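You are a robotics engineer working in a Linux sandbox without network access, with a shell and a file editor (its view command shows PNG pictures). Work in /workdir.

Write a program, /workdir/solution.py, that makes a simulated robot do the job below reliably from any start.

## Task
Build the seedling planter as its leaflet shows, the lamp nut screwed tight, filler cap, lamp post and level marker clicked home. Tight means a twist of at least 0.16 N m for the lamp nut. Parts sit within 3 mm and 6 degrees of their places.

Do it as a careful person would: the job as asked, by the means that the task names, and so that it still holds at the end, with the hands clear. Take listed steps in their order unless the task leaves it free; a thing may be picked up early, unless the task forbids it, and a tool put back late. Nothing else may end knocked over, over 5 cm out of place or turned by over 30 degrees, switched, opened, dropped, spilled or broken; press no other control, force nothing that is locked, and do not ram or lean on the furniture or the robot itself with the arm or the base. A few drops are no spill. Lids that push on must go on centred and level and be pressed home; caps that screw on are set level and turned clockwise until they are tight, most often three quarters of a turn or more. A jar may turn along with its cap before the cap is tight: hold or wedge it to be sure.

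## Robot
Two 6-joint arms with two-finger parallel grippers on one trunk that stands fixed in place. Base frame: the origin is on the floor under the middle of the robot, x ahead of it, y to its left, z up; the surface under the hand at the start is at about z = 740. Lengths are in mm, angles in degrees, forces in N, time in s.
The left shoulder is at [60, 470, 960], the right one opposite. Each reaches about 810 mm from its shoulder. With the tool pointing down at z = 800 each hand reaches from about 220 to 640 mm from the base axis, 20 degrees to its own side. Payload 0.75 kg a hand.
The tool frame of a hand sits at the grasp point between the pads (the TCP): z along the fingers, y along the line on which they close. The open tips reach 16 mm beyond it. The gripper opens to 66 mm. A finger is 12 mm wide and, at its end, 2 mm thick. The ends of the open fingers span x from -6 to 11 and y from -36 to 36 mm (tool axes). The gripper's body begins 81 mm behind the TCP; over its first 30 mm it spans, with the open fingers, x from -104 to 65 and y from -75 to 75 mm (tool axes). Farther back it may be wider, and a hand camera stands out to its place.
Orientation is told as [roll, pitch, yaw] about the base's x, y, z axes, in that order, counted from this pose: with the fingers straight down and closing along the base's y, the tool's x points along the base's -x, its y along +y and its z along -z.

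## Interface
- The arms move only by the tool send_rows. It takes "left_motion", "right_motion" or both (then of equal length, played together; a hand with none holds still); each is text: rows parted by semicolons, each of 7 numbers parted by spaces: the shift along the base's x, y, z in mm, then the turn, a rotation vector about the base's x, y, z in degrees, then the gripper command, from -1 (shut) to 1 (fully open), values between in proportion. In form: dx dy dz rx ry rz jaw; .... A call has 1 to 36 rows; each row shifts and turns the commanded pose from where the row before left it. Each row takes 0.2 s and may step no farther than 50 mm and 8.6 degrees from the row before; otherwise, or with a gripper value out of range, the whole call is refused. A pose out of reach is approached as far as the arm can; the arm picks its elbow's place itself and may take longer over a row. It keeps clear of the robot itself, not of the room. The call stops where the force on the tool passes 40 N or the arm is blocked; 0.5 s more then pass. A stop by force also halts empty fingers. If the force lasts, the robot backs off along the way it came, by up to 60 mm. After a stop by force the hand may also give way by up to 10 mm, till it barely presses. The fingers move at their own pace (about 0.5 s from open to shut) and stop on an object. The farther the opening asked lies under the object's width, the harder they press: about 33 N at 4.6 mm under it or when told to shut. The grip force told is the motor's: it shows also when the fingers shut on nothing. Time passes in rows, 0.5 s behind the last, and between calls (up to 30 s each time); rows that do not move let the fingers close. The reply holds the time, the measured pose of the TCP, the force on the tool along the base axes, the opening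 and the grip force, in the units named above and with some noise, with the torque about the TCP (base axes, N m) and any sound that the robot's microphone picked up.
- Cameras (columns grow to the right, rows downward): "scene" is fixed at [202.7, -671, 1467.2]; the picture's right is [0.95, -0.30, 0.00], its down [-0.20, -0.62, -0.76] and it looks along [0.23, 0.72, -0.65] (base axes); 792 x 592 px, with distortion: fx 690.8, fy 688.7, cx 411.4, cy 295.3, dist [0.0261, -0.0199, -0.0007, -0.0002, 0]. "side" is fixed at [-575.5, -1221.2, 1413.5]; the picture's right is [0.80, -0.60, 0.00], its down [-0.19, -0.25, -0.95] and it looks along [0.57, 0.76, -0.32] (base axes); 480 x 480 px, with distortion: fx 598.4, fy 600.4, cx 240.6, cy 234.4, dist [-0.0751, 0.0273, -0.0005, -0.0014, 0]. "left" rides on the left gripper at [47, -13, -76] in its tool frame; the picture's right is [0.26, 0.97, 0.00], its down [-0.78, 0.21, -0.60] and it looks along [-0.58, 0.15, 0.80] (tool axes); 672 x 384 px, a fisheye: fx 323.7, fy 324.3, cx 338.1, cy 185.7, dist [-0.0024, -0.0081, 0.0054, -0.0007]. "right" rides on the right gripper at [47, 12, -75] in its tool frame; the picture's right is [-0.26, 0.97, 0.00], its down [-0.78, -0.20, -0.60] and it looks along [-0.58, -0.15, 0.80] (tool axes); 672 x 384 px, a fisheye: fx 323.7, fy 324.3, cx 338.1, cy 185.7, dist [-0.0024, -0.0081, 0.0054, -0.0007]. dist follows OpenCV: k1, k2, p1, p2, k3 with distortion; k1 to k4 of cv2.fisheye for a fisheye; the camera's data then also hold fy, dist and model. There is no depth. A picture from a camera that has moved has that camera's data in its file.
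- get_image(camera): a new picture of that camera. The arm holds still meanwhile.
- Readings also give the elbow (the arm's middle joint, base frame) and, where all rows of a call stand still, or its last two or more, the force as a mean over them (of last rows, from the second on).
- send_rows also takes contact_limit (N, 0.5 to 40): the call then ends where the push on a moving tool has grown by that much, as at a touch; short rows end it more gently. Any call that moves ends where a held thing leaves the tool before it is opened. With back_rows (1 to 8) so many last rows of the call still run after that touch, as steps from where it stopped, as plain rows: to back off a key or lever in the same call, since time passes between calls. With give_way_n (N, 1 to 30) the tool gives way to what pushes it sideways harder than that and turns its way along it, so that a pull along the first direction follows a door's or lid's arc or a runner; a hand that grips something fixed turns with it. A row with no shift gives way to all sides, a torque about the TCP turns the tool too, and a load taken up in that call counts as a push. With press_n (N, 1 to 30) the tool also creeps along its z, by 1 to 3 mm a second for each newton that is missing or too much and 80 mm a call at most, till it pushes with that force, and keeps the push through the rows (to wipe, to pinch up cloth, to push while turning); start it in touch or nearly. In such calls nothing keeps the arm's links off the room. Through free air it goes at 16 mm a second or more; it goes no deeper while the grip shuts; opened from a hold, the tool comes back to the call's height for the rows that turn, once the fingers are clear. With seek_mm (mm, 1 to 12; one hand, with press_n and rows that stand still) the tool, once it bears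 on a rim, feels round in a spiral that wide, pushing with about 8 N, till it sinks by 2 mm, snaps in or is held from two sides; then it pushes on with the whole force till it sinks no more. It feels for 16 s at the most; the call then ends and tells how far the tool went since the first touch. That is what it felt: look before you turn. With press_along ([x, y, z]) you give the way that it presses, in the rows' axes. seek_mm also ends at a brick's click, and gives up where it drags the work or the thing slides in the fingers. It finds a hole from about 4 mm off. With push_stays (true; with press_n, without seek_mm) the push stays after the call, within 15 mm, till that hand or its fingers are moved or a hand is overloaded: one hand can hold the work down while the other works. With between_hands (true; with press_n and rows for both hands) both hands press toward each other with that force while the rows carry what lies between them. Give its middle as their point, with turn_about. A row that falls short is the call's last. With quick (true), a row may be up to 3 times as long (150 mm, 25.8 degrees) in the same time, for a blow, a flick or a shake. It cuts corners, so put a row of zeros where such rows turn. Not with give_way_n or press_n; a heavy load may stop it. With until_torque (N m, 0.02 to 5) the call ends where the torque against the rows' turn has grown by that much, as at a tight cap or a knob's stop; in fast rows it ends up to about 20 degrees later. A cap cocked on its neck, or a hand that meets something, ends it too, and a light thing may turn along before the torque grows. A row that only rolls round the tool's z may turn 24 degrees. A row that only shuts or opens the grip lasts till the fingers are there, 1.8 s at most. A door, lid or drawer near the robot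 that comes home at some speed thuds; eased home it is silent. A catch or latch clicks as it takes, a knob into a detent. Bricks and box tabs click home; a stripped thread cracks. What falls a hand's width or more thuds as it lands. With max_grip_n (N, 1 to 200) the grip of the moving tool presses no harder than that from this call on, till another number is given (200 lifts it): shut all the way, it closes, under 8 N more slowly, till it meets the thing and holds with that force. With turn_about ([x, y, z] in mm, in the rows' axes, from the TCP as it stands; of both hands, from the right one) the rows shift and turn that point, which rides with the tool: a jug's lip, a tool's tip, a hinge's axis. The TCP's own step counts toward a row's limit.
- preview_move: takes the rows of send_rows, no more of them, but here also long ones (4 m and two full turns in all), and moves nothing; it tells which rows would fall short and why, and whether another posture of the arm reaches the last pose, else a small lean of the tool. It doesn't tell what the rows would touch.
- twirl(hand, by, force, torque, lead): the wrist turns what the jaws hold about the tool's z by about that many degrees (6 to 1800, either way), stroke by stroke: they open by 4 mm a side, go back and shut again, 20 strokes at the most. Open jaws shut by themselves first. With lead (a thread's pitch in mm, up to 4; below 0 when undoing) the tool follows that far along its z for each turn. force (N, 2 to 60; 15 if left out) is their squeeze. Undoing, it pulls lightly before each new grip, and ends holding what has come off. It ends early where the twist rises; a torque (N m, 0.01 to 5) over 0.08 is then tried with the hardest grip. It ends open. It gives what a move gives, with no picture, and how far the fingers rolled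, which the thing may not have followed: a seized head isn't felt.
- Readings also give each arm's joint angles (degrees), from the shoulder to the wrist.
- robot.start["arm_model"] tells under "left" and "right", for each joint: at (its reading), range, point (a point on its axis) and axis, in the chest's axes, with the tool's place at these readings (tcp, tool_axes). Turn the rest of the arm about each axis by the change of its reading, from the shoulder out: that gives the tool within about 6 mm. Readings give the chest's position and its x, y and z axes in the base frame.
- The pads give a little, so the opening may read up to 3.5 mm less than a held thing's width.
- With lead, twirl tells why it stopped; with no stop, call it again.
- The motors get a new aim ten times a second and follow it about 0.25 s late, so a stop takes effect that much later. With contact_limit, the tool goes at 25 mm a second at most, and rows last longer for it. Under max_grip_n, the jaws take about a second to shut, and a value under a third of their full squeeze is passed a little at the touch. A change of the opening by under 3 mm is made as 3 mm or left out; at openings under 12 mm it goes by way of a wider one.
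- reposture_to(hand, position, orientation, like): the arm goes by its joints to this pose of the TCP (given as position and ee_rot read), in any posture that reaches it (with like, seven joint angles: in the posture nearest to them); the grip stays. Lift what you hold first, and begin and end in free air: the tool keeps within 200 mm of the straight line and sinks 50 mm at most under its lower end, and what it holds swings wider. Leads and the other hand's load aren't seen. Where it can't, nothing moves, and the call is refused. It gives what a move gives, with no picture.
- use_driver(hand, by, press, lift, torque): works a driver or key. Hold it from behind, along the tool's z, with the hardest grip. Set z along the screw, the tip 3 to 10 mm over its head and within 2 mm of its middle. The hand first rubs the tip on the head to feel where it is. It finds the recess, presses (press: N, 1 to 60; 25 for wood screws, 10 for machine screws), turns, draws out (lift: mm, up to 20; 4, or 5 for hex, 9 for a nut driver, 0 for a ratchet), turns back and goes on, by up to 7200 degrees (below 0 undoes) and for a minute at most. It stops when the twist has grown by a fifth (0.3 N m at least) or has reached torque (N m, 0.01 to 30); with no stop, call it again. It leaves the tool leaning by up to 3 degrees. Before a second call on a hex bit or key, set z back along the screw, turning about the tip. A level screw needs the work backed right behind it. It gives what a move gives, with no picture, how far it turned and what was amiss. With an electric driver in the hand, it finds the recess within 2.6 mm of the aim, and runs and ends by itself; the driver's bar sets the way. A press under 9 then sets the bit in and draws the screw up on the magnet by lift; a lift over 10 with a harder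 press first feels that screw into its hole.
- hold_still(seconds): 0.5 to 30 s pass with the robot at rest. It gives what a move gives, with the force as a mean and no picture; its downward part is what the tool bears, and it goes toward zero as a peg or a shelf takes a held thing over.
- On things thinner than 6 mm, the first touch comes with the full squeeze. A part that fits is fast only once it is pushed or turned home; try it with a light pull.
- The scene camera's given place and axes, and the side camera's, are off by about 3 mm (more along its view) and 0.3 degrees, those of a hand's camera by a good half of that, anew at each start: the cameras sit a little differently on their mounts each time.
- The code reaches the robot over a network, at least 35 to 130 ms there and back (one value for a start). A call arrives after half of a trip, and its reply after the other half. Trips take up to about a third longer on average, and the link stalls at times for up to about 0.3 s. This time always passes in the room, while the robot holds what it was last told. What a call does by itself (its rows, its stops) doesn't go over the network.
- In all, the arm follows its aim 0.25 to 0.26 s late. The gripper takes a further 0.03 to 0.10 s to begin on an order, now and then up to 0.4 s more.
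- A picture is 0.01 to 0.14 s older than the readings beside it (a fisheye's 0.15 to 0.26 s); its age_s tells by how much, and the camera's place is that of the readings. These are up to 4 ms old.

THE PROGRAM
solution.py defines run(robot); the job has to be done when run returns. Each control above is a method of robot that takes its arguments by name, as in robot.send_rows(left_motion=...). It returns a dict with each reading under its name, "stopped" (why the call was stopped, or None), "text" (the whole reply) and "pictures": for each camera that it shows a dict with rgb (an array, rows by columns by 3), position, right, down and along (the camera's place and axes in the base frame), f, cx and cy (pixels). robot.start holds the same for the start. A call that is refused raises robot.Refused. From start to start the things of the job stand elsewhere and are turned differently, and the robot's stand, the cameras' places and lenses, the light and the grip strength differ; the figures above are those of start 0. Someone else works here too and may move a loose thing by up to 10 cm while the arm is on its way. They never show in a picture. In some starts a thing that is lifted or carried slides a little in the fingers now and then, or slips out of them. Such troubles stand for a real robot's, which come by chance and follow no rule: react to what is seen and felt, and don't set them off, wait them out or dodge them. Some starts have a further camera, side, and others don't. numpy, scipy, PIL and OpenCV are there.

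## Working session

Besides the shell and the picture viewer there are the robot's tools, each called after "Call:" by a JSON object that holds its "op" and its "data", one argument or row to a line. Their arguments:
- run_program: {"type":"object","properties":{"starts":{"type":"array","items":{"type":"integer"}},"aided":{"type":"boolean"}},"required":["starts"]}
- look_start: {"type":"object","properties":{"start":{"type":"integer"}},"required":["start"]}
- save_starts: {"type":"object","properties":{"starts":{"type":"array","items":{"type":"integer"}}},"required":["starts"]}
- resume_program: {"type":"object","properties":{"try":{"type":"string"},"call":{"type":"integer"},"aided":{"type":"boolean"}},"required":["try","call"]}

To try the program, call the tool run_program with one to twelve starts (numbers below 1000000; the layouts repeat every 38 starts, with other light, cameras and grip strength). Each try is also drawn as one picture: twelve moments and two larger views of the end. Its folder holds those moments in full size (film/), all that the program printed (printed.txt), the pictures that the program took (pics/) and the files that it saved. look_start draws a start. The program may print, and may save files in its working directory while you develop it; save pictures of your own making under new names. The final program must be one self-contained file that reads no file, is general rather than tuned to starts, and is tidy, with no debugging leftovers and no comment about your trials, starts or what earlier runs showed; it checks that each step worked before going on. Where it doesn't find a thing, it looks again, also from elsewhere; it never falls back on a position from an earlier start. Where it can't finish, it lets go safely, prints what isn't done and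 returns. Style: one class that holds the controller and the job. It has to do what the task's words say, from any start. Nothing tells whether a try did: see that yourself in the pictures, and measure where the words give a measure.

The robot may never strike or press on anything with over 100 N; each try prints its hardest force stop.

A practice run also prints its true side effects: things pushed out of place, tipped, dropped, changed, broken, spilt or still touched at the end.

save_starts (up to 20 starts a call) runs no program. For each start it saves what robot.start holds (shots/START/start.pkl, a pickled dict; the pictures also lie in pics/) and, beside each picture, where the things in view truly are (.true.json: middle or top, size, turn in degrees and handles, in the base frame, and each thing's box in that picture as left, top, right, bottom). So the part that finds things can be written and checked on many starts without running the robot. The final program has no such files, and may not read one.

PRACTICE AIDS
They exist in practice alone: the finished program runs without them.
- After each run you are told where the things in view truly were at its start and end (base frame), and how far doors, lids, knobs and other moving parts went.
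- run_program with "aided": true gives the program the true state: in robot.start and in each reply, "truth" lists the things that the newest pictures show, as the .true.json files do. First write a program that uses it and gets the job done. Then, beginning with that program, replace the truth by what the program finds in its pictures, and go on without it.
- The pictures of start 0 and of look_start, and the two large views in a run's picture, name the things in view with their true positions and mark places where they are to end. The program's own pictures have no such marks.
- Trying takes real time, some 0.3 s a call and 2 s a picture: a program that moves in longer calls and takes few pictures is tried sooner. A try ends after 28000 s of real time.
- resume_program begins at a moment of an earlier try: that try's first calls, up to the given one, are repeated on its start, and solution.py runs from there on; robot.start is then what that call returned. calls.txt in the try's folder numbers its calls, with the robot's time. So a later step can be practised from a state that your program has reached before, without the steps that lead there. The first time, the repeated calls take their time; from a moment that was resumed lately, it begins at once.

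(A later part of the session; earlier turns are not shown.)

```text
truly, at the start (base frame, mm): planter trough middle [596.0, 40.0, 771.0], turned -84.0 degrees; water pump middle [429.0, 139.0, 765.0], turned -107.0 degrees; level float middle [376.0, 64.0, 782.0], turned -66.0 degrees; planter deck middle [531.0, 286.0, 757.0], turned 3.0 degrees; net pot middle [422.0, 427.0, 760.0], turned -84.0 degrees; seedling plug middle [359.0, 408.0, 770.0], turned -129.0 degrees; grow dome middle [444.0, -420.0, 760.0], turned -80.0 degrees; net pot middle [513.0, 422.0, 760.0], turned -79.0 degrees; seedling plug middle [436.0, 488.0, 770.0], turned -44.0 degrees; grow dome middle [521.0, -384.0, 760.0], turned -85.0 degrees; net pot middle [581.0, 398.0, 760.0], turned -102.0 degrees; seedling plug middle [514.0, 496.0, 770.0], turned -1.0 degrees; grow dome middle [607.0, -375.0, 760.0], turned -85.0 degrees; net pot middle [722.0, 297.0, 760.0], turned -99.0 degrees; seedling plug middle [594.0, 482.0, 770.0], turned 84.0 degrees; grow dome middle [787.0, -361.0, 760.0], turned -81.0 degrees
truly, at the end (base frame, mm): planter trough middle [401.0, -1.0, 771.0], turned -180.0 degrees; water pump middle [447.0, -11.0, 771.0], turned 0.0 degrees; level float middle [296.0, -13.0, 788.0], turned -65.0 degrees; planter deck middle [400.0, 17.0, 813.0], turned -180.0 degrees; net pot middle [294.0, 38.0, 794.0], turned -80.0 degrees; seedling plug middle [294.0, 38.0, 806.0], turned -126.0 degrees; grow dome middle [295.0, 38.0, 826.0], turned -80.0 degrees; net pot middle [364.0, 38.0, 794.0], turned -75.0 degrees; seedling plug middle [365.0, 38.0, 806.0], turned -44.0 degrees; grow dome middle [365.0, 38.0, 826.0], turned -83.0 degrees; net pot middle [434.0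, 39.0, 794.0], turned -106.0 degrees; seedling plug middle [434.0, 39.0, 806.0], turned -6.0 degrees; grow dome middle [434.0, 38.0, 826.0], turned -85.0 degrees; net pot middle [504.0, 41.0, 794.0], turned -132.0 degrees; seedling plug middle [504.0, 41.0, 806.0], turned 72.0 degrees; grow dome middle [505.0, 41.0, 826.0], turned -80.0 degrees
 at -147.7 twist -0.04 gap 45.6 z 965.5 
#584  miss nut [ -0.2  -0.1 178.8  -0.1  -0.1   0. ]
#585  look r nut[0.78/0.59/56] d=[-0.3 -0.1 -0.9  0.  -0.  -0. ] head[0.92/0.52/61] d=[-0.1 -0.2  0.  -0.   0.  -0. ]
#586  grip 0 gap 28.6 F 27.0
   #587 send_rows STOP stopped in row 8 (right hand): the torque grew by the amount asked; the commanded pose is now the measured one []
#587    roll to 140 at -7.0 twist -0.19 gap 28.6 z 964.8 stopped in row 8 (right hand): the torque grew by the amount asked; the commanded pose is now the measured one
#588    roll to 1 at -1.1 twist 0.30 gap 28.6 z 964.8 
#589    roll to 7 at 4.6 twist 0.34 gap 28.6 z 964.8 
#590  grip 46 gap 46.6 F 0.0
#591  grip 46 gap 46.6 F 0.2
#592    drive r 5 mv [ -0.    1.6 -11.6  -0.    9.9  -0. ] err [ 0.03  0.12  0.45  0.01 -0.21 -1.25] tcp [-0.4 -0.1 -3.4] C F[-17.0, -21.8, -9.6] gap 46.6
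#593  look r nut[0.88/0.84/41] d=[ 0.4  0.3 -0.7 -0.   0.1 -0.1] head[0.91/0.70/144] d=[ 0.5  0.5  0.1 -0.8 -0.2 -0.2]
#593  miss nut [-0.5 -0.1 -0.5 -1.7  0.2  0.3]
The planter is built.
#594    drive r 15 mv [-39.2 -63.1  87.1  -0.  -24.6  10.4] err [-0.3   0.33  0.04  0.   -0.18 -1.4 ] tcp [ 0.8 -1.1 -1.5] 
#595    drive l 2 mv [-0.   1.2  0.   0.1 -0.5  0. ] err [ 0.06  0.71  0.02  0.   -0.03 -0.02] tcp [ 0.4  0.2 -3.1] 
#595 CHECKPOINT end t=1085 real 2510
trough(397.7,22.0,739.8 y-179.0 l0.2); deck(397.4,21.9,795.4 y-179.3 l0.1); head(398.5,-56.7,921.3 y-179.8 l1.8); post(399.1,-56.3,766.0 y-179.6 l0.1); pump(443.6,-5.4,745.9 y-179.2 l0.5); pot(501.8,45.1,774.4 y-179.3 l0.9); pot(292.0,42.9,774.8 y-179.3 l1.3); pot(432.0,44.0,774.2 y-179.3 l1.1); pot(362.6,43.1,774.6 y-179.3 l0.4); plug(361.6,43.6,775.9 y-179.3 l0.5); plug(291.9,42.3,775.9 y-179.3 l0.4); plug(502.0,45.2,775.9 y-179.3 l0.5); plug(432.2,44.5,775.9 y-179.3 l0.2); dome(291.9,42.4,806.4 y-179.3 l1.6); dome(361.7,43.7,805.9 y-179.3 l1.4); dome(431.5,43.7,806.3 y-179.3 l1.1); dome(502.0,46.0,806.3 y-179.3 l0.7); float(293.5,-10.3,746.2 y-179.0 l0.3); cap(502.7,-6.9,806.4 y-179.3 l0.1); nut(399.0,-55.9,943.2 y-179.5 l0.2); marker(292.6,-8.8,822.4 y-179.3 l0.2)
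left off [ 0.54  0.66 -0.48 -0.07  1.92  4.53] sag [ 0.   -0.02 -0.04 -0.08  0.08  0.  ] shift [-2.51  3.19  1.38] lag [-0.08 -0.15 -0.08 -0.64 -0.28 -0.3   0.15  0.96  0.35  0.03  0.23  0.18]
right off [-0.67  0.18 -0.18  3.4   1.29 -2.63] sag [ 0.   -0.01 -0.02  0.14  0.19  0.  ] shift [ 3.65 -0.6   1.06] lag [-0.08 -0.15 -0.07 -0.49 -0.33 -0.3   0.16  1.19  0.31  0.13  0.1   0.18]

start 70: the program ran to its end; ended at 1052 s after 580 calls; force stops 0; side effects: none; picture: runs/037_start70/film.png
truly, at the start (base frame, mm): planter trough middle [567.0, 22.0, 771.0], turned -92.0 degrees; water pump middle [440.0, 156.0, 765.0], turned -75.0 degrees; level float middle [425.0, 66.0, 782.0], turned -109.0 degrees; planter deck middle [506.0, 274.0, 757.0], turned -4.0 degrees; net pot middle [423.0, 414.0, 760.0], turned -97.0 degrees; seedling plug middle [543.0, 532.0, 770.0], turned -85.0 degrees; grow dome middle [391.0, -389.0, 760.0], turned -101.0 degrees; net pot middle [523.0, 411.0, 760.0], turned -79.0 degrees; seedling plug middle [466.0, 490.0, 770.0], turned -60.0 degrees; grow dome middle [473.0, -406.0, 760.0], turned -84.0 degrees; net pot middle [596.0, 410.0, 760.0], turned -113.0 degrees; seedling plug middle [602.0, 497.0, 770.0], turned 35.0 degrees; grow dome middle [580.0, -385.0, 760.0], turned -87.0 degrees; net pot middle [744.0, 351.0, 760.0], turned -107.0 degrees; seedling plug middle [749.0, 452.0, 770.0], turned 95.0 degrees; grow dome middle [678.0, -362.0, 760.0], turned -83.0 degrees
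truly, at the end (base frame, mm): planter trough middle [384.0, -4.0, 771.0], turned 177.0 degrees; water pump middle [429.0, -17.0, 771.0], turned 177.0 degrees; level float middle [279.0, -11.0, 788.0], turned -110.0 degrees; planter deck middle [384.0, 13.0, 813.0], turned 177.0 degrees; net pot middle [280.0, 40.0, 794.0], turned -101.0 degrees; seedling plug middle [350.0, 38.0, 806.0], turned -79.0 degrees; grow dome middle [279.0, 39.0, 826.0], turned -103.0 degrees; net pot middle [349.0, 37.0, 794.0], turned -79.0 degrees; seedling plug middle [279.0, 40.0, 806.0], turned -65.0 degrees; grow dome middle [349.0, 38.0, 826.0], turned -87.0 degrees; net pot middle [419.0, 33.0, 794.0], turned -112.0 degrees; seedling plug middle [420.0, 33.0, 806.0], turned 39.0 degrees; grow dome middle [419.0, 33.0, 826.0], turned -90.0 degrees; net pot middle [489.0, 29.0, 794.0], turned -112.0 degrees; seedling plug middle [489.0, 30.0, 806.0], turned 105.0 degrees; grow dome middle [489.0, 29.0, 826.0], turned -100.0 degrees
9    roll to -148 at -147.8 twist -0.01 gap 46.4 z 966.2 
#569  miss nut [ -0.2   0.1 179.1  -0.1  -0.1   0. ]
#570  look r nut[0.96/0.57/54] d=[-0.5  0.1 -1.1  0.1 -0.1 -0. ] head[0.91/0.52/60] d=[-0.2 -0.   0.1 -0.   0.  -0. ]
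#571  grip 0 gap 28.9 F 32.5
   #572 send_rows STOP stopped in row 7 (right hand): the torque grew by the amount asked; the commanded pose is now the measured one []
#572    roll to 140 at -38.0 twist -0.19 gap 28.7 z 966.0 stopped in row 7 (right hand): the torque grew by the amount asked; the commanded pose is now the measured one
#573    roll to -30 at -32.4 twist 0.29 gap 28.6 z 966.0 
#574    roll to -24 at -27.2 twist 0.32 gap 28.6 z 966.0 
#575  grip 46 gap 46.6 F 0.0
#576  grip 46 gap 46.6 F 0.0
#577    drive r 5 mv [  0.    1.  -10.4   0.    9.4  -0. ] err [ 0.03  0.3   0.2  -0.   -0.07 -1.3 ] tcp [-0.2  0.1 -3.7] C F[-15.2, -20.3, -8.9] gap 46.6
#578  look r nut[0.93/0.85/41] d=[ 0.3  0.2 -0.8 -0.1  0.2 -0.1] head[1.00/0.70/79] d=[ 0.3  0.4 -0.  -1.  -0.1 -0.4]
#578  miss nut [-0.5  0.  -0.3 -1.4  0.   0.4]
The planter is built.
#579    drive r 14 mv [-40.4 -59.5  81.1   0.3 -22.1  36.8] err [-0.5   0.21 -0.23  0.6  -0.06 -2.15] tcp [1.2 0.3 0.2] 
#580    drive l 2 mv [-0.   1.6 -0.2  0.  -0.3  0.5] err [-0.12  0.64  0.06  0.39  0.17 -0.39] tcp [-0.4  0.9 -2.9] 
#580 CHECKPOINT end t=1052 real 2520
trough(388.6,20.5,739.4 y178.3 l0.2); deck(388.1,20.0,795.3 y178.0 l0.3); head(385.0,-57.8,921.0 y177.4 l1.6); post(386.3,-57.8,765.6 y177.8 l0.4); pump(432.7,-8.8,745.6 y178.0 l0.5); pot(284.2,45.5,773.7 y178.0 l0.1); pot(424.2,40.2,774.1 y178.0 l1.0); pot(354.5,43.0,773.9 y178.0 l0.2); pot(494.1,38.8,774.4 y178.0 l0.6); plug(424.2,40.5,775.9 y178.0 l1.0); plug(493.6,38.9,776.1 y178.0 l0.9); plug(284.3,46.3,775.2 y178.0 l0.8); plug(354.5,43.9,775.4 y178.0 l1.4); dome(283.1,44.8,805.2 y178.0 l1.4); dome(353.1,47.0,805.2 y177.8 l7.6); dome(423.1,40.4,806.1 y178.0 l1.0); dome(492.2,37.8,806.3 y178.0 l0.8); float(283.1,-6.9,745.7 y178.3 l0.5); cap(491.9,-13.6,806.8 y178.0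 l0.3); nut(385.4,-57.2,943.0 y177.8 l0.4); marker(281.8,-5.7,821.7 y178.0 l0.5)
left off [ 0.48  0.43 -0.55  0.26 -0.35  0.89] sag [ 0.   -0.   -0.07  0.07  0.1   0.  ] shift [-5.5   4.31 -0.04] lag [-0.08 -0.14 -0.09 -0.57 -0.32 -0.3   0.15  1.29  0.3   0.09  0.12  0.14]
right off [-0.39  0.28 -0.55  2.7  -0.79  2.02] sag [ 0.   -0.03 -0.04  0.26  0.13  0.  ] shift [ 1.45  0.69 -0.99] lag [-0.08 -0.15 -0.09 -0.9  -0.38 -0.3   0.14  1.07  0.36  0.16  0.1   0.17]
```

```bash
cd /workdir && for s in 59 63; do grep -v "  drive\|  roll" runs/037_start$s/printed.txt | cut -c1-230 | sed -n 1,32p | grep -v "look . *$"; done; grep -n -B6 -A6 "STOP" runs/037_start45/printed.txt | grep -v "torque grew" | grep -B6 -A6 "STOP" | cut -c1-230 | head -30
```

```text
#0 CHECKPOINT survey  t=0 real 0
#2  look l  +trough(546,79)[0.86/0.91/239] +deck(546,314)[0.98/0.87/333] +head(525,-269)[0.93/0.70/127] +pump(444,174)[1.00/0.93/96] +pot(330,387)[1.00/0.91/78] +plug(355,503)[0.89/0.91/90] +float(402,97)[0.87/0.97/94] +cap(405,39
#4  look r  +post(687,-288)[0.89/0.43/192] +dome(383,-343)[0.70/0.59/74]
#7  look r  +dome(492,-363)[0.57/0.48/74] +dome(580,-377)[0.50/0.55/74]
#11  look r  +dome(668,-387)[0.59/0.62/74]
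#18  look l  +pot(740,391)[1.00/0.93/79] +pot(579,427)[0.87/0.85/84] +plug(602,488)[0.90/0.83/73] +plug(683,489)[0.79/0.96/90]
#22  look l  +plug(511,487)[0.81/0.86/90]
#26 CHECKPOINT find_all  t=42 real 117
#28  look l !pot[] d=
#30  look l !pot[] d=
#32  look l !pot[] d=
#34  look l !pot[] d=
#36  look l !pot[] d=
#38  look l !pot[] d=
#40  look l !pot[] d=
#42  look l !pot[] d=
#44  look l !pot[0.54/0.46/82] d=
#47  look r !pot[0.33/0.34/52] d=
#49  look r !pot[] d=
#51  look r !pot[0.47/0.43/80] d=
#53  look r !pot[] d=
#55  look r !pot[0.46/0.41/74] d=
#57  look r !pot[0.55/0.49/80] d=
#59  look r !pot[] d=
#61  look r !pot[] d=
Traceback (most recent call last):
#0 CHECKPOINT survey  t=0 real 0
#2  look l  +deck(556,311)[0.99/0.91/357] +pot(448,422)[0.94/0.89/78] +pot(648,429)[0.98/0.79/58] +plug(455,482)[0.82/0.81/84] +plug(317,480)[0.71/0.90/90] +float(448,75)[0.80/0.80/100] +cap(430,12)[0.91/0.94/58] +marker(479,-116)
#4  look r  +head(543,-288)[0.75/0.70/182] +post(727,-284)[0.88/0.48/154] +pot(430,-231)[0.72/0.59/50] LOST cap(430,11)[0.28/0.33/58]
#7  look r  LOST pot(432,-229)[0.10/0.20/62] +cap(424,11)[0.69/0.99/58] +nut(419,-225)[0.71/0.82/58]
#9  look r  +trough(571,65)[0.94/0.91/247] +dome(465,-367)[0.59/0.67/74]
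#11  look r  +dome(694,-390)[0.69/0.71/74] +dome(464,-367)[0.60/0.52/57]
#18  look l  +pump(371,70)[0.89/0.74/103] +pot(565,410)[1.00/0.75/84] +plug(532,501)[0.87/0.90/71]
#20  look l  +pot(342,340)[1.00/0.67/71]
#22  look l  +plug(618,490)[0.74/0.92/90]
#26 CHECKPOINT find_all  t=43 real 118
#29  look r !dome[] d=
#31  look r !dome[] d= LOST head(556,-300)[0.33/0.23/131]
#33  look r !dome[0.23/0.07/53] d=
#35  look r !dome[0.19/0.33/74] d=
#37  look r !dome[] d=
#39  look r !dome[] d=
#42  look l !dome[] d=
#44  look l !dome[] d=
#46  look l !dome[] d=
#48  look l !dome[] d=
#50  look l !dome[] d=
#52  look l !dome[] d=
#54  look l !dome[] d=
#56  look l !dome[] d=
#58  look l !dome[] d=
Traceback (most recent call last):
  File "/workdir/devrun.py", line 53, in find
    try: return super().find(t,*a)
88-#80  grip 33 gap 33.0 F 0.0
89-#81    drive r 5 mv [-0.  -7.  -0.6 -0.2  7.6  0.2] err [-0.07 -0.27  0.06  0.04 -0.03 -0.14] tcp [0.5 0.1 1.4] C F[-0.6, 1.5, -8.5] gap 33.0
90-#81 PICK trough (596.4,52.7,740.3 y-90.3 l0.1) right cost 0.5 tilt 10 [  38.   75.  -78.   -8.   88. -141.]
91-#82    drive r 12 mv [ -16.7   52.4 -108.    -6.2   48.8   -1.5] err [ 0.03 -0.3  -0.37  0.04 -0.07 -0.44] tcp [1.2 1.5 5.3] 
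92-#83  look r !trough[0.12/-0.06/156] d=[16.2  3.2 -0.3  0.1 -0.   6.3] LOST trough(600,36)[0.12/-0.06/156]
93-Trouble: the trough is not where it was.
94:   #84 send_rows STOP stopped in row 10 (right hand): the force on the tool passed its limit at 40 N (the readings are from after the stop); the commanded pose is now the measured one []
95-Trouble: the right hand was held up.
96:   #85 send_rows STOP stopped in row 4 (right hand): the arm was blocked; the commanded pose is now the measured one ['right hand out of reach, approached as far as the arm can: row 4 (row 4: joint 3 at its end (1 is at the sho
97-Trouble: the right hand was held up.
98-#86    drive r 14 mv [ -1.9 -21.9  50.2  12.4 -48.6  60.8] err [ 0.59  0.36 -1.35 -2.44  0.27  1.88] tcp [3.1 2.6 3. ] 
99-#87  look r trough[0.75/0.78/247] d=[-18.3  -0.6  -0.   -0.1  -0.   -6.5] +trough(597,55)[0.75/0.78/247]
100-#87 PICK trough (597.0,54.6,740.0 y-90.5 l0.1) right cost 2.5 tilt 20 [ 40.  67. -60. -15.  71.  45.]
101-#88    drive r 13 mv [  5.   15.8 -28.7 -26.8  26.9  75.5] err [ 0.04 -0.13 -0.57 -0.28  0.73 -0.26] tcp [ 0.3 -0.6  4.6] 
102-#89  look r trough[0.98/0.76/141] d=[-0.3  0.2 -0.   0.   0.   0.2]
```

```bash
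cd /workdir && grep -v "  roll" runs/037_start64/printed.txt | cut -c1-200 | sed -n '/CHECKPOINT fit_in post/,$p' | head -50
```

```text
#507 CHECKPOINT fit_in post t=908 real 1975
#507 PICK post (263.9,-301.4,735.0 y-90.8 l0.0) right cost 0.0 tilt 0 [ 39. -10.  41.  -1.  59. 128.]
#508    drive r 15 mv [  3.2 -66.9  63.7 -57.3  19.6  38.8] err [ 0.06 -0.47 -0.02  0.17 -0.05  0.16] tcp [-0.3  0.8  2.3] 
#509  look r post[0.86/0.71/103] d=[-2.1 -0.   0.   0.  -0.  -0.1]
#510    drive r 4 mv [ 0.5  3.1  3.3 -0.2 -5.9  0.5] err [-0.08  0.57  0.19 -0.14 -0.06  0.08] tcp [-0.4 -1.4 -3.5] 
#511    drive r 3 mv [ 0.1  1.3  2.   0.1 -4.  -0.1] err [ 0.13  0.76 -0.2   0.07 -0.06 -0.13] tcp [ 0.1  1.1 -2.6] 
#512    drive r 1 mv [-0.1 -0.4  0.5 -0.1 -0.6  0.1] err [-0.19 -0.46 -0.02  0.1   0.19 -0.26] tcp [ 0.2 -0.6  2.2] 
#513  grip 0 gap 15.1 F 33.1
   #514 send_rows STOP stopped in row 7 (right hand): the held thing left the tool; the commanded pose is now the measured one []
Trouble: the post slipped out.
#515    drive r 6 mv [10.5  7.2  0.8  0.  -7.7 -0.5] err [ 0.05  0.63 -0.02 -0.09  0.08  0.21] tcp [-0.4 -0.5 -3. ] 
#516  look r !post[] d=[0. 0. 0. 0. 0. 0.]
#517    drive r 15 mv [ 26.7 -27.7  19.4 -16.1   4.7 -46.9] err [-0.9  -0.49 -0.35  0.76  0.11 -1.54] tcp [0.6 0.5 2.6] 
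#518  look r !post[0.18/0.11/198] d=[0. 0. 0. 0. 0. 0.]
#519    drive r 16 mv [ -69.2   64.   -67.9   28.8   -0.4 -140.3] err [ 0.21 -0.54  0.6  -0.37 -0.51  0.52] tcp [-1.   0.5  1.5] 
#520  look r !post[0.46/0.27/192] d=[0. 0. 0. 0. 0. 0.]
#521    drive r 17 mv [ 21.2  20.7 -37.1 -27.   19.3 127.1] err [-0.07 -0.71  0.61 -0.11 -0.37 -0.09] tcp [ 0.2 -1.   4.1] 
#522  look r !post[0.48/0.13/189] d=[0. 0. 0. 0. 0. 0.]
#523    drive r 9 mv [ -7.7 -20.3  32.5   8.5 -20.1 -46.8] err [ 0.07  0.47 -0.13 -0.4   0.15  0.45] tcp [ 0.1 -0.6 -3.6] 
#524  look r !post[0.46/0.34/199] d=[0. 0. 0. 0. 0. 0.]
#525    drive r 12 mv [ -6.7  10.6 -24.9   6.   28.  -69. ] err [-0.03 -0.36  0.12  0.16 -0.22 -0.02] tcp [0.3 0.4 2.8] 
#526  look r !post[0.49/0.28/187] d=[0. 0. 0. 0. 0. 0.]
#527    drive r 17 mv [  4.3 -27.9  45.7   8.8  -5.3 -97.5] err [ 0.17  0.22 -0.34 -0.22  0.38  0.04] tcp [0.2 0.4 0.2] 
#528  look r !post[0.10/0.24/127] d=[0. 0. 0. 0. 0. 0.]
#529    drive r 12 mv [-34.3  -1.   21.4  19.7 -15.8  13.4] err [ 0.05 -0.11  0.1   0.   -0.11 -0.16] tcp [-0.1  0.3  0.2] 
#530  look r !post[0.75/0.17/97] d=[0. 0. 0. 0. 0. 0.]
#531    drive r 18 mv [ 70.9   1.9 -20.8 -37.9 -10.  -10.7] err [-0.07  0.32  0.09 -0.05  0.02 -0.09] tcp [ 0.2 -0.9 -3. ] 
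#532  look r !post[] d=[0. 0. 0. 0. 0. 0.]
#533    drive r 25 mv [-50.5  -7.8  16.7  21.1  -8.9  99.1] err [-0.09 -0.14  0.2   0.05 -0.32 -0.07] tcp [ 0.1 -0.6  0.1] 
#534  look r !post[0.49/0.19/193] d=[0. 0. 0. 0. 0. 0.]
#535    drive r 12 mv [ 16.4  34.8 -55.2   3.4  30.2 -39.4] err [-0.   -0.02 -0.44  0.06  0.37  0.29] tcp [0.4 0.4 2.5] 
#536  look r !post[0.18/0.01/99] d=[0. 0. 0. 0. 0. 0.]
#537    drive r 17 mv [ -7.9 -61.4  67.9 -15.   -4.5  94. ] err [ 0.01 -0.07  0.03  0.01  0.   -0.19] tcp [-0.2  0.   0.1] 
#538    drive l 13 mv [-41.4  42.3 -37.5  -0.2  -3.9  18.8] err [-0.02  0.25  0.08  0.25  0.18  0.1 ] tcp [-0.1  1.3 -2.3] 
#539  look l !post[0.27/-0.00/67] d=[0. 0. 0. 0. 0. 0.]
#540    drive l 13 mv [ 41.9 -40.7  37.4  -0.3   2.9 -18.2] err [-0.23 -0.77 -0.44  0.07  0.53 -0.05] tcp [-0.3 -0.7  5.5] 
#541    drive r 12 mv [ -4.2  54.5 -55.1   3.5 -13.6 -25.4] err [-0.01  0.15 -0.35 -0.12  0.4   0.27] tcp [ 0.2 -0.4  0.3] 
#542  look r !post[0.39/0.37/94] d=[0. 0. 0. 0. 0. 0.]
#543    drive r 12 mv [  4.4 -54.4  55.3  -3.4  13.1  25.5] err [ 0.   -0.2   0.1   0.02 -0.35 -0.26] tcp [0.6 0.2 0.3] 
#544    drive l 13 mv [-17.2  41.2 -19.4 -27.6 -44.9  63.1] err [-0.22 -0.03  0.45  0.37 -0.28 -0.37] tcp [-2.3  0.3 -2.3] 
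#545  look l !post[0.26/0.15/114] d=[0. 0. 0. 0. 0. 0.]
#546    drive l 9 mv [  6.   17.8 -28.8  30.8   4.6 -56.5] err [-0.1   0.14 -0.49  0.49  0.52 -0.47] tcp [ 0.8 -0.2  0.9] 
#547  look l !post[0.74/0.00/41] d=[0. 0. 0. 0. 0. 0.]
#548    drive l 8 mv [ -7.6  21.1 -39.5  -8.8  18.3  16.6] err [-0.08 -0.38  0.47  0.44 -0.14 -0.14] tcp [-0.4  0.6  1.5] 
#549  look l !post[0.33/0.25/133] d=[0. 0. 0. 0. 0. 0.]
#550    drive l 7 mv [ 11.2  -9.7   8.5 -16.2   8.2  35.1] err [-0.03  0.03 -0.2   0.07  0.12 -0.02] tcp [ 0.2 -0.2  0.8] 
#551  look l !post[0.24/0.08/119] d=[0. 0. 0. 0. 0. 0.]
#552    drive l 15 mv [ -20.3    2.7    1.9   48.3    5.2 -112.9] err [-0.14  0.58 -0.59  0.14  1.03  0.43] tcp [-1.5  0.8 -3.2] 
#553  look l !post[0.27/0.03/90] d=[0. 0. 0. 0. 0. 0.]
#554    drive l 15 mv [ 28.6 -72.6  77.7 -28.1   6.7  55.2] err [-0.1  -0.44 -0.45  0.25  0.32 -0.01] tcp [0.9 0.2 4.2] 
```

```bash
cd /workdir && python v/m.py v/a.png 3 0.9 1 runs/037_start64/ov/509.jpg runs/037_start64/ov/516.jpg runs/037_start64/ov/518.jpg runs/037_start64/ov/520.jpg runs/037_start64/ov/522.jpg runs/037_start64/ov/524.jpg runs/037_start64/ov/526.jpg runs/037_start64/ov/530.jpg runs/037_start64/ov/534.jpg; cat v/m.py; sed -n 80,102p runs/037_start45/printed.txt | cut -c1-400 | grep "#8[3-5]"; grep "look\|PICK\|grip" runs/037_start45/printed.txt | sed -n 22,36p | cut -c1-200
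```

```text
import sys,cv2,numpy as np
def montage(files,out,cols=2,scale=1,gamma=1.0):
    ims=[]
    for f in files:
        im=cv2.imread(f) if isinstance(f,str) else f
        if scale!=1: im=cv2.resize(im,None,fx=scale,fy=scale,interpolation=cv2.INTER_CUBIC if scale>1 else cv2.INTER_AREA)
        if gamma!=1: im=(255*(im/255.)**gamma).astype(np.uint8)
        if isinstance(f,str): cv2.putText(im,f.split('/')[-1][:-4],(5,15),0,.5,(0,255,255),1)
        ims.append(im)
    h=max(i.shape[0] for i in ims);w=max(i.shape[1] for i in ims)
    ims=[cv2.copyMakeBorder(i,0,h-i.shape[0],0,w-i.shape[1],0) for i in ims]
    while len(ims)%cols: ims.append(np.zeros_like(ims[0]))
    cv2.imwrite(out,np.vstack([np.hstack(ims[i:i+cols]) for i in range(0,len(ims),cols)]))
if __name__=='__main__':
    montage(sys.argv[5:],sys.argv[1],int(sys.argv[2]),float(sys.argv[3]),float(sys.argv[4]))
#83  look r !trough[0.12/-0.06/156] d=[16.2  3.2 -0.3  0.1 -0.   6.3] LOST trough(600,36)[0.12/-0.06/156]
   #84 send_rows STOP stopped in row 10 (right hand): the force on the tool passed its limit at 40 N (the readings are from after the stop); the commanded pose is now the measured one []
   #85 send_rows STOP stopped in row 4 (right hand): the arm was blocked; the commanded pose is now the measured one ['right hand out of reach, approached as far as the arm can: row 4 (row 4: joint 3 at its end (1 is at the shoulder); short by 6.0 mm and 5.0 degrees)']
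#49  look l float[0.96/0.78/45] d=[-0.2  0.5  0.4  0.1 -0.3  0. ]
#51  look l float[] d=[ 0.1  0.6  0.5 -0.1 -0.1  0.1]
#53  grip 25 gap 24.6 F 0.2
#54 PICK cap (408.4,8.0,739.9 y-0.0 l0.0) right cost 0.1 tilt 10 [ 53.  57. -34.  -0.  60.  -6.]
#57  look r cap[0.97/0.88/58] d=[ 0.8  0.  -0.  -0.  -0.   0. ]
#61  grip 0 gap 31.9 F 25.9
#63  look r cap[0.97/0.83/38] d=[-0.   0.2  0.3  1.3 -0.8  0. ]
#65  look r cap[] d=[-0.1 -0.3  0.1 -0.  -0.1 -0.1]
#67  grip 50 gap 50.1 F 0.0
#68 PICK marker (402.5,-75.8,740.6 y0.0 l0.0) right cost 0.0 tilt 0 [  49.   48.  -17.   -2.   61. -145.]
#70  look r marker[0.98/0.87/48] d=[-0.1  0.1  0.1  0.  -0.  -0. ]
#74  grip 0 gap 15.1 F 25.6
#76  look r marker[0.86/0.68/21] d=[-0.1 -0.2  0.9 -0.3 -0.2 -0. ]
#78  look r marker[] d=[ 0.2 -0.  -0.3  0.  -0.  -0. ]
#80  grip 33 gap 33.0 F 0.0
```

View /workdir/v/a.png

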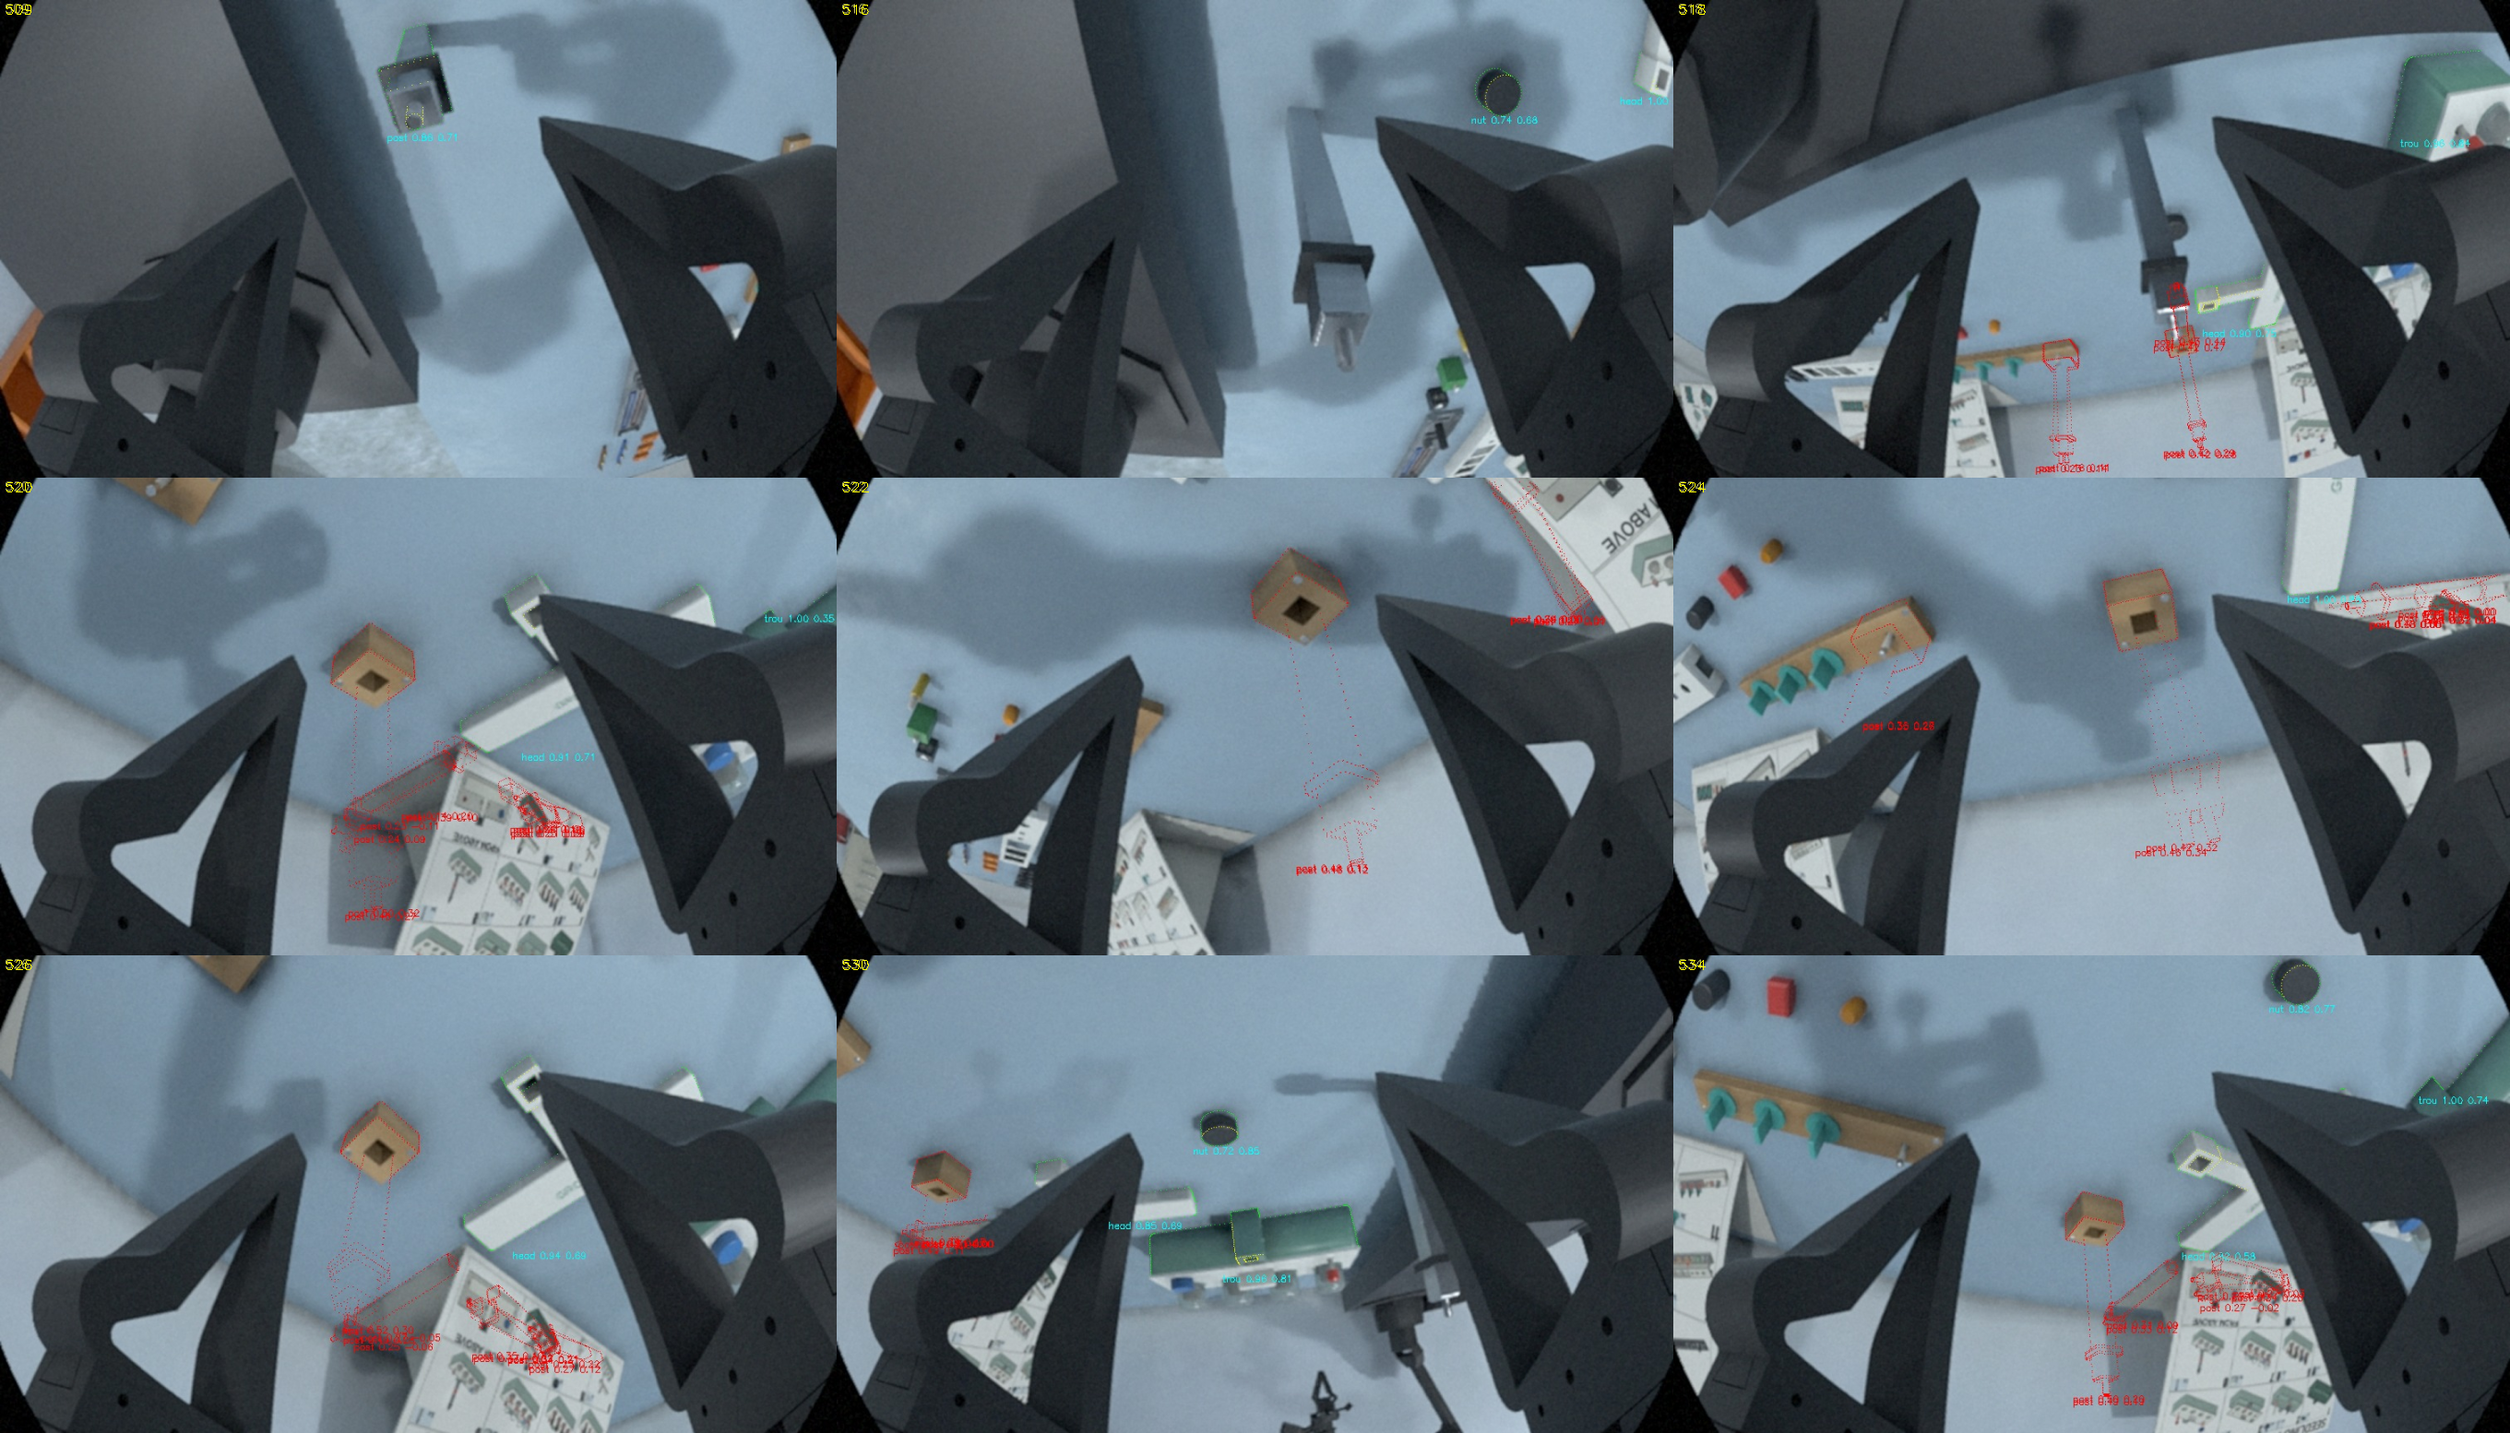

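```bash
cd /workdir && python v/m.py v/a.png 3 0.66 1 runs/037_start63/ov/004.jpg runs/037_start63/ov/007.jpg runs/037_start63/ov/013.jpg runs/037_start63/ov/015.jpg runs/037_start63/ov/031.jpg runs/037_start63/ov/035.jpg runs/037_start59/ov/002.jpg runs/037_start59/ov/022.jpg runs/037_start45/ov/083.jpg
```

```text
(no output)
```

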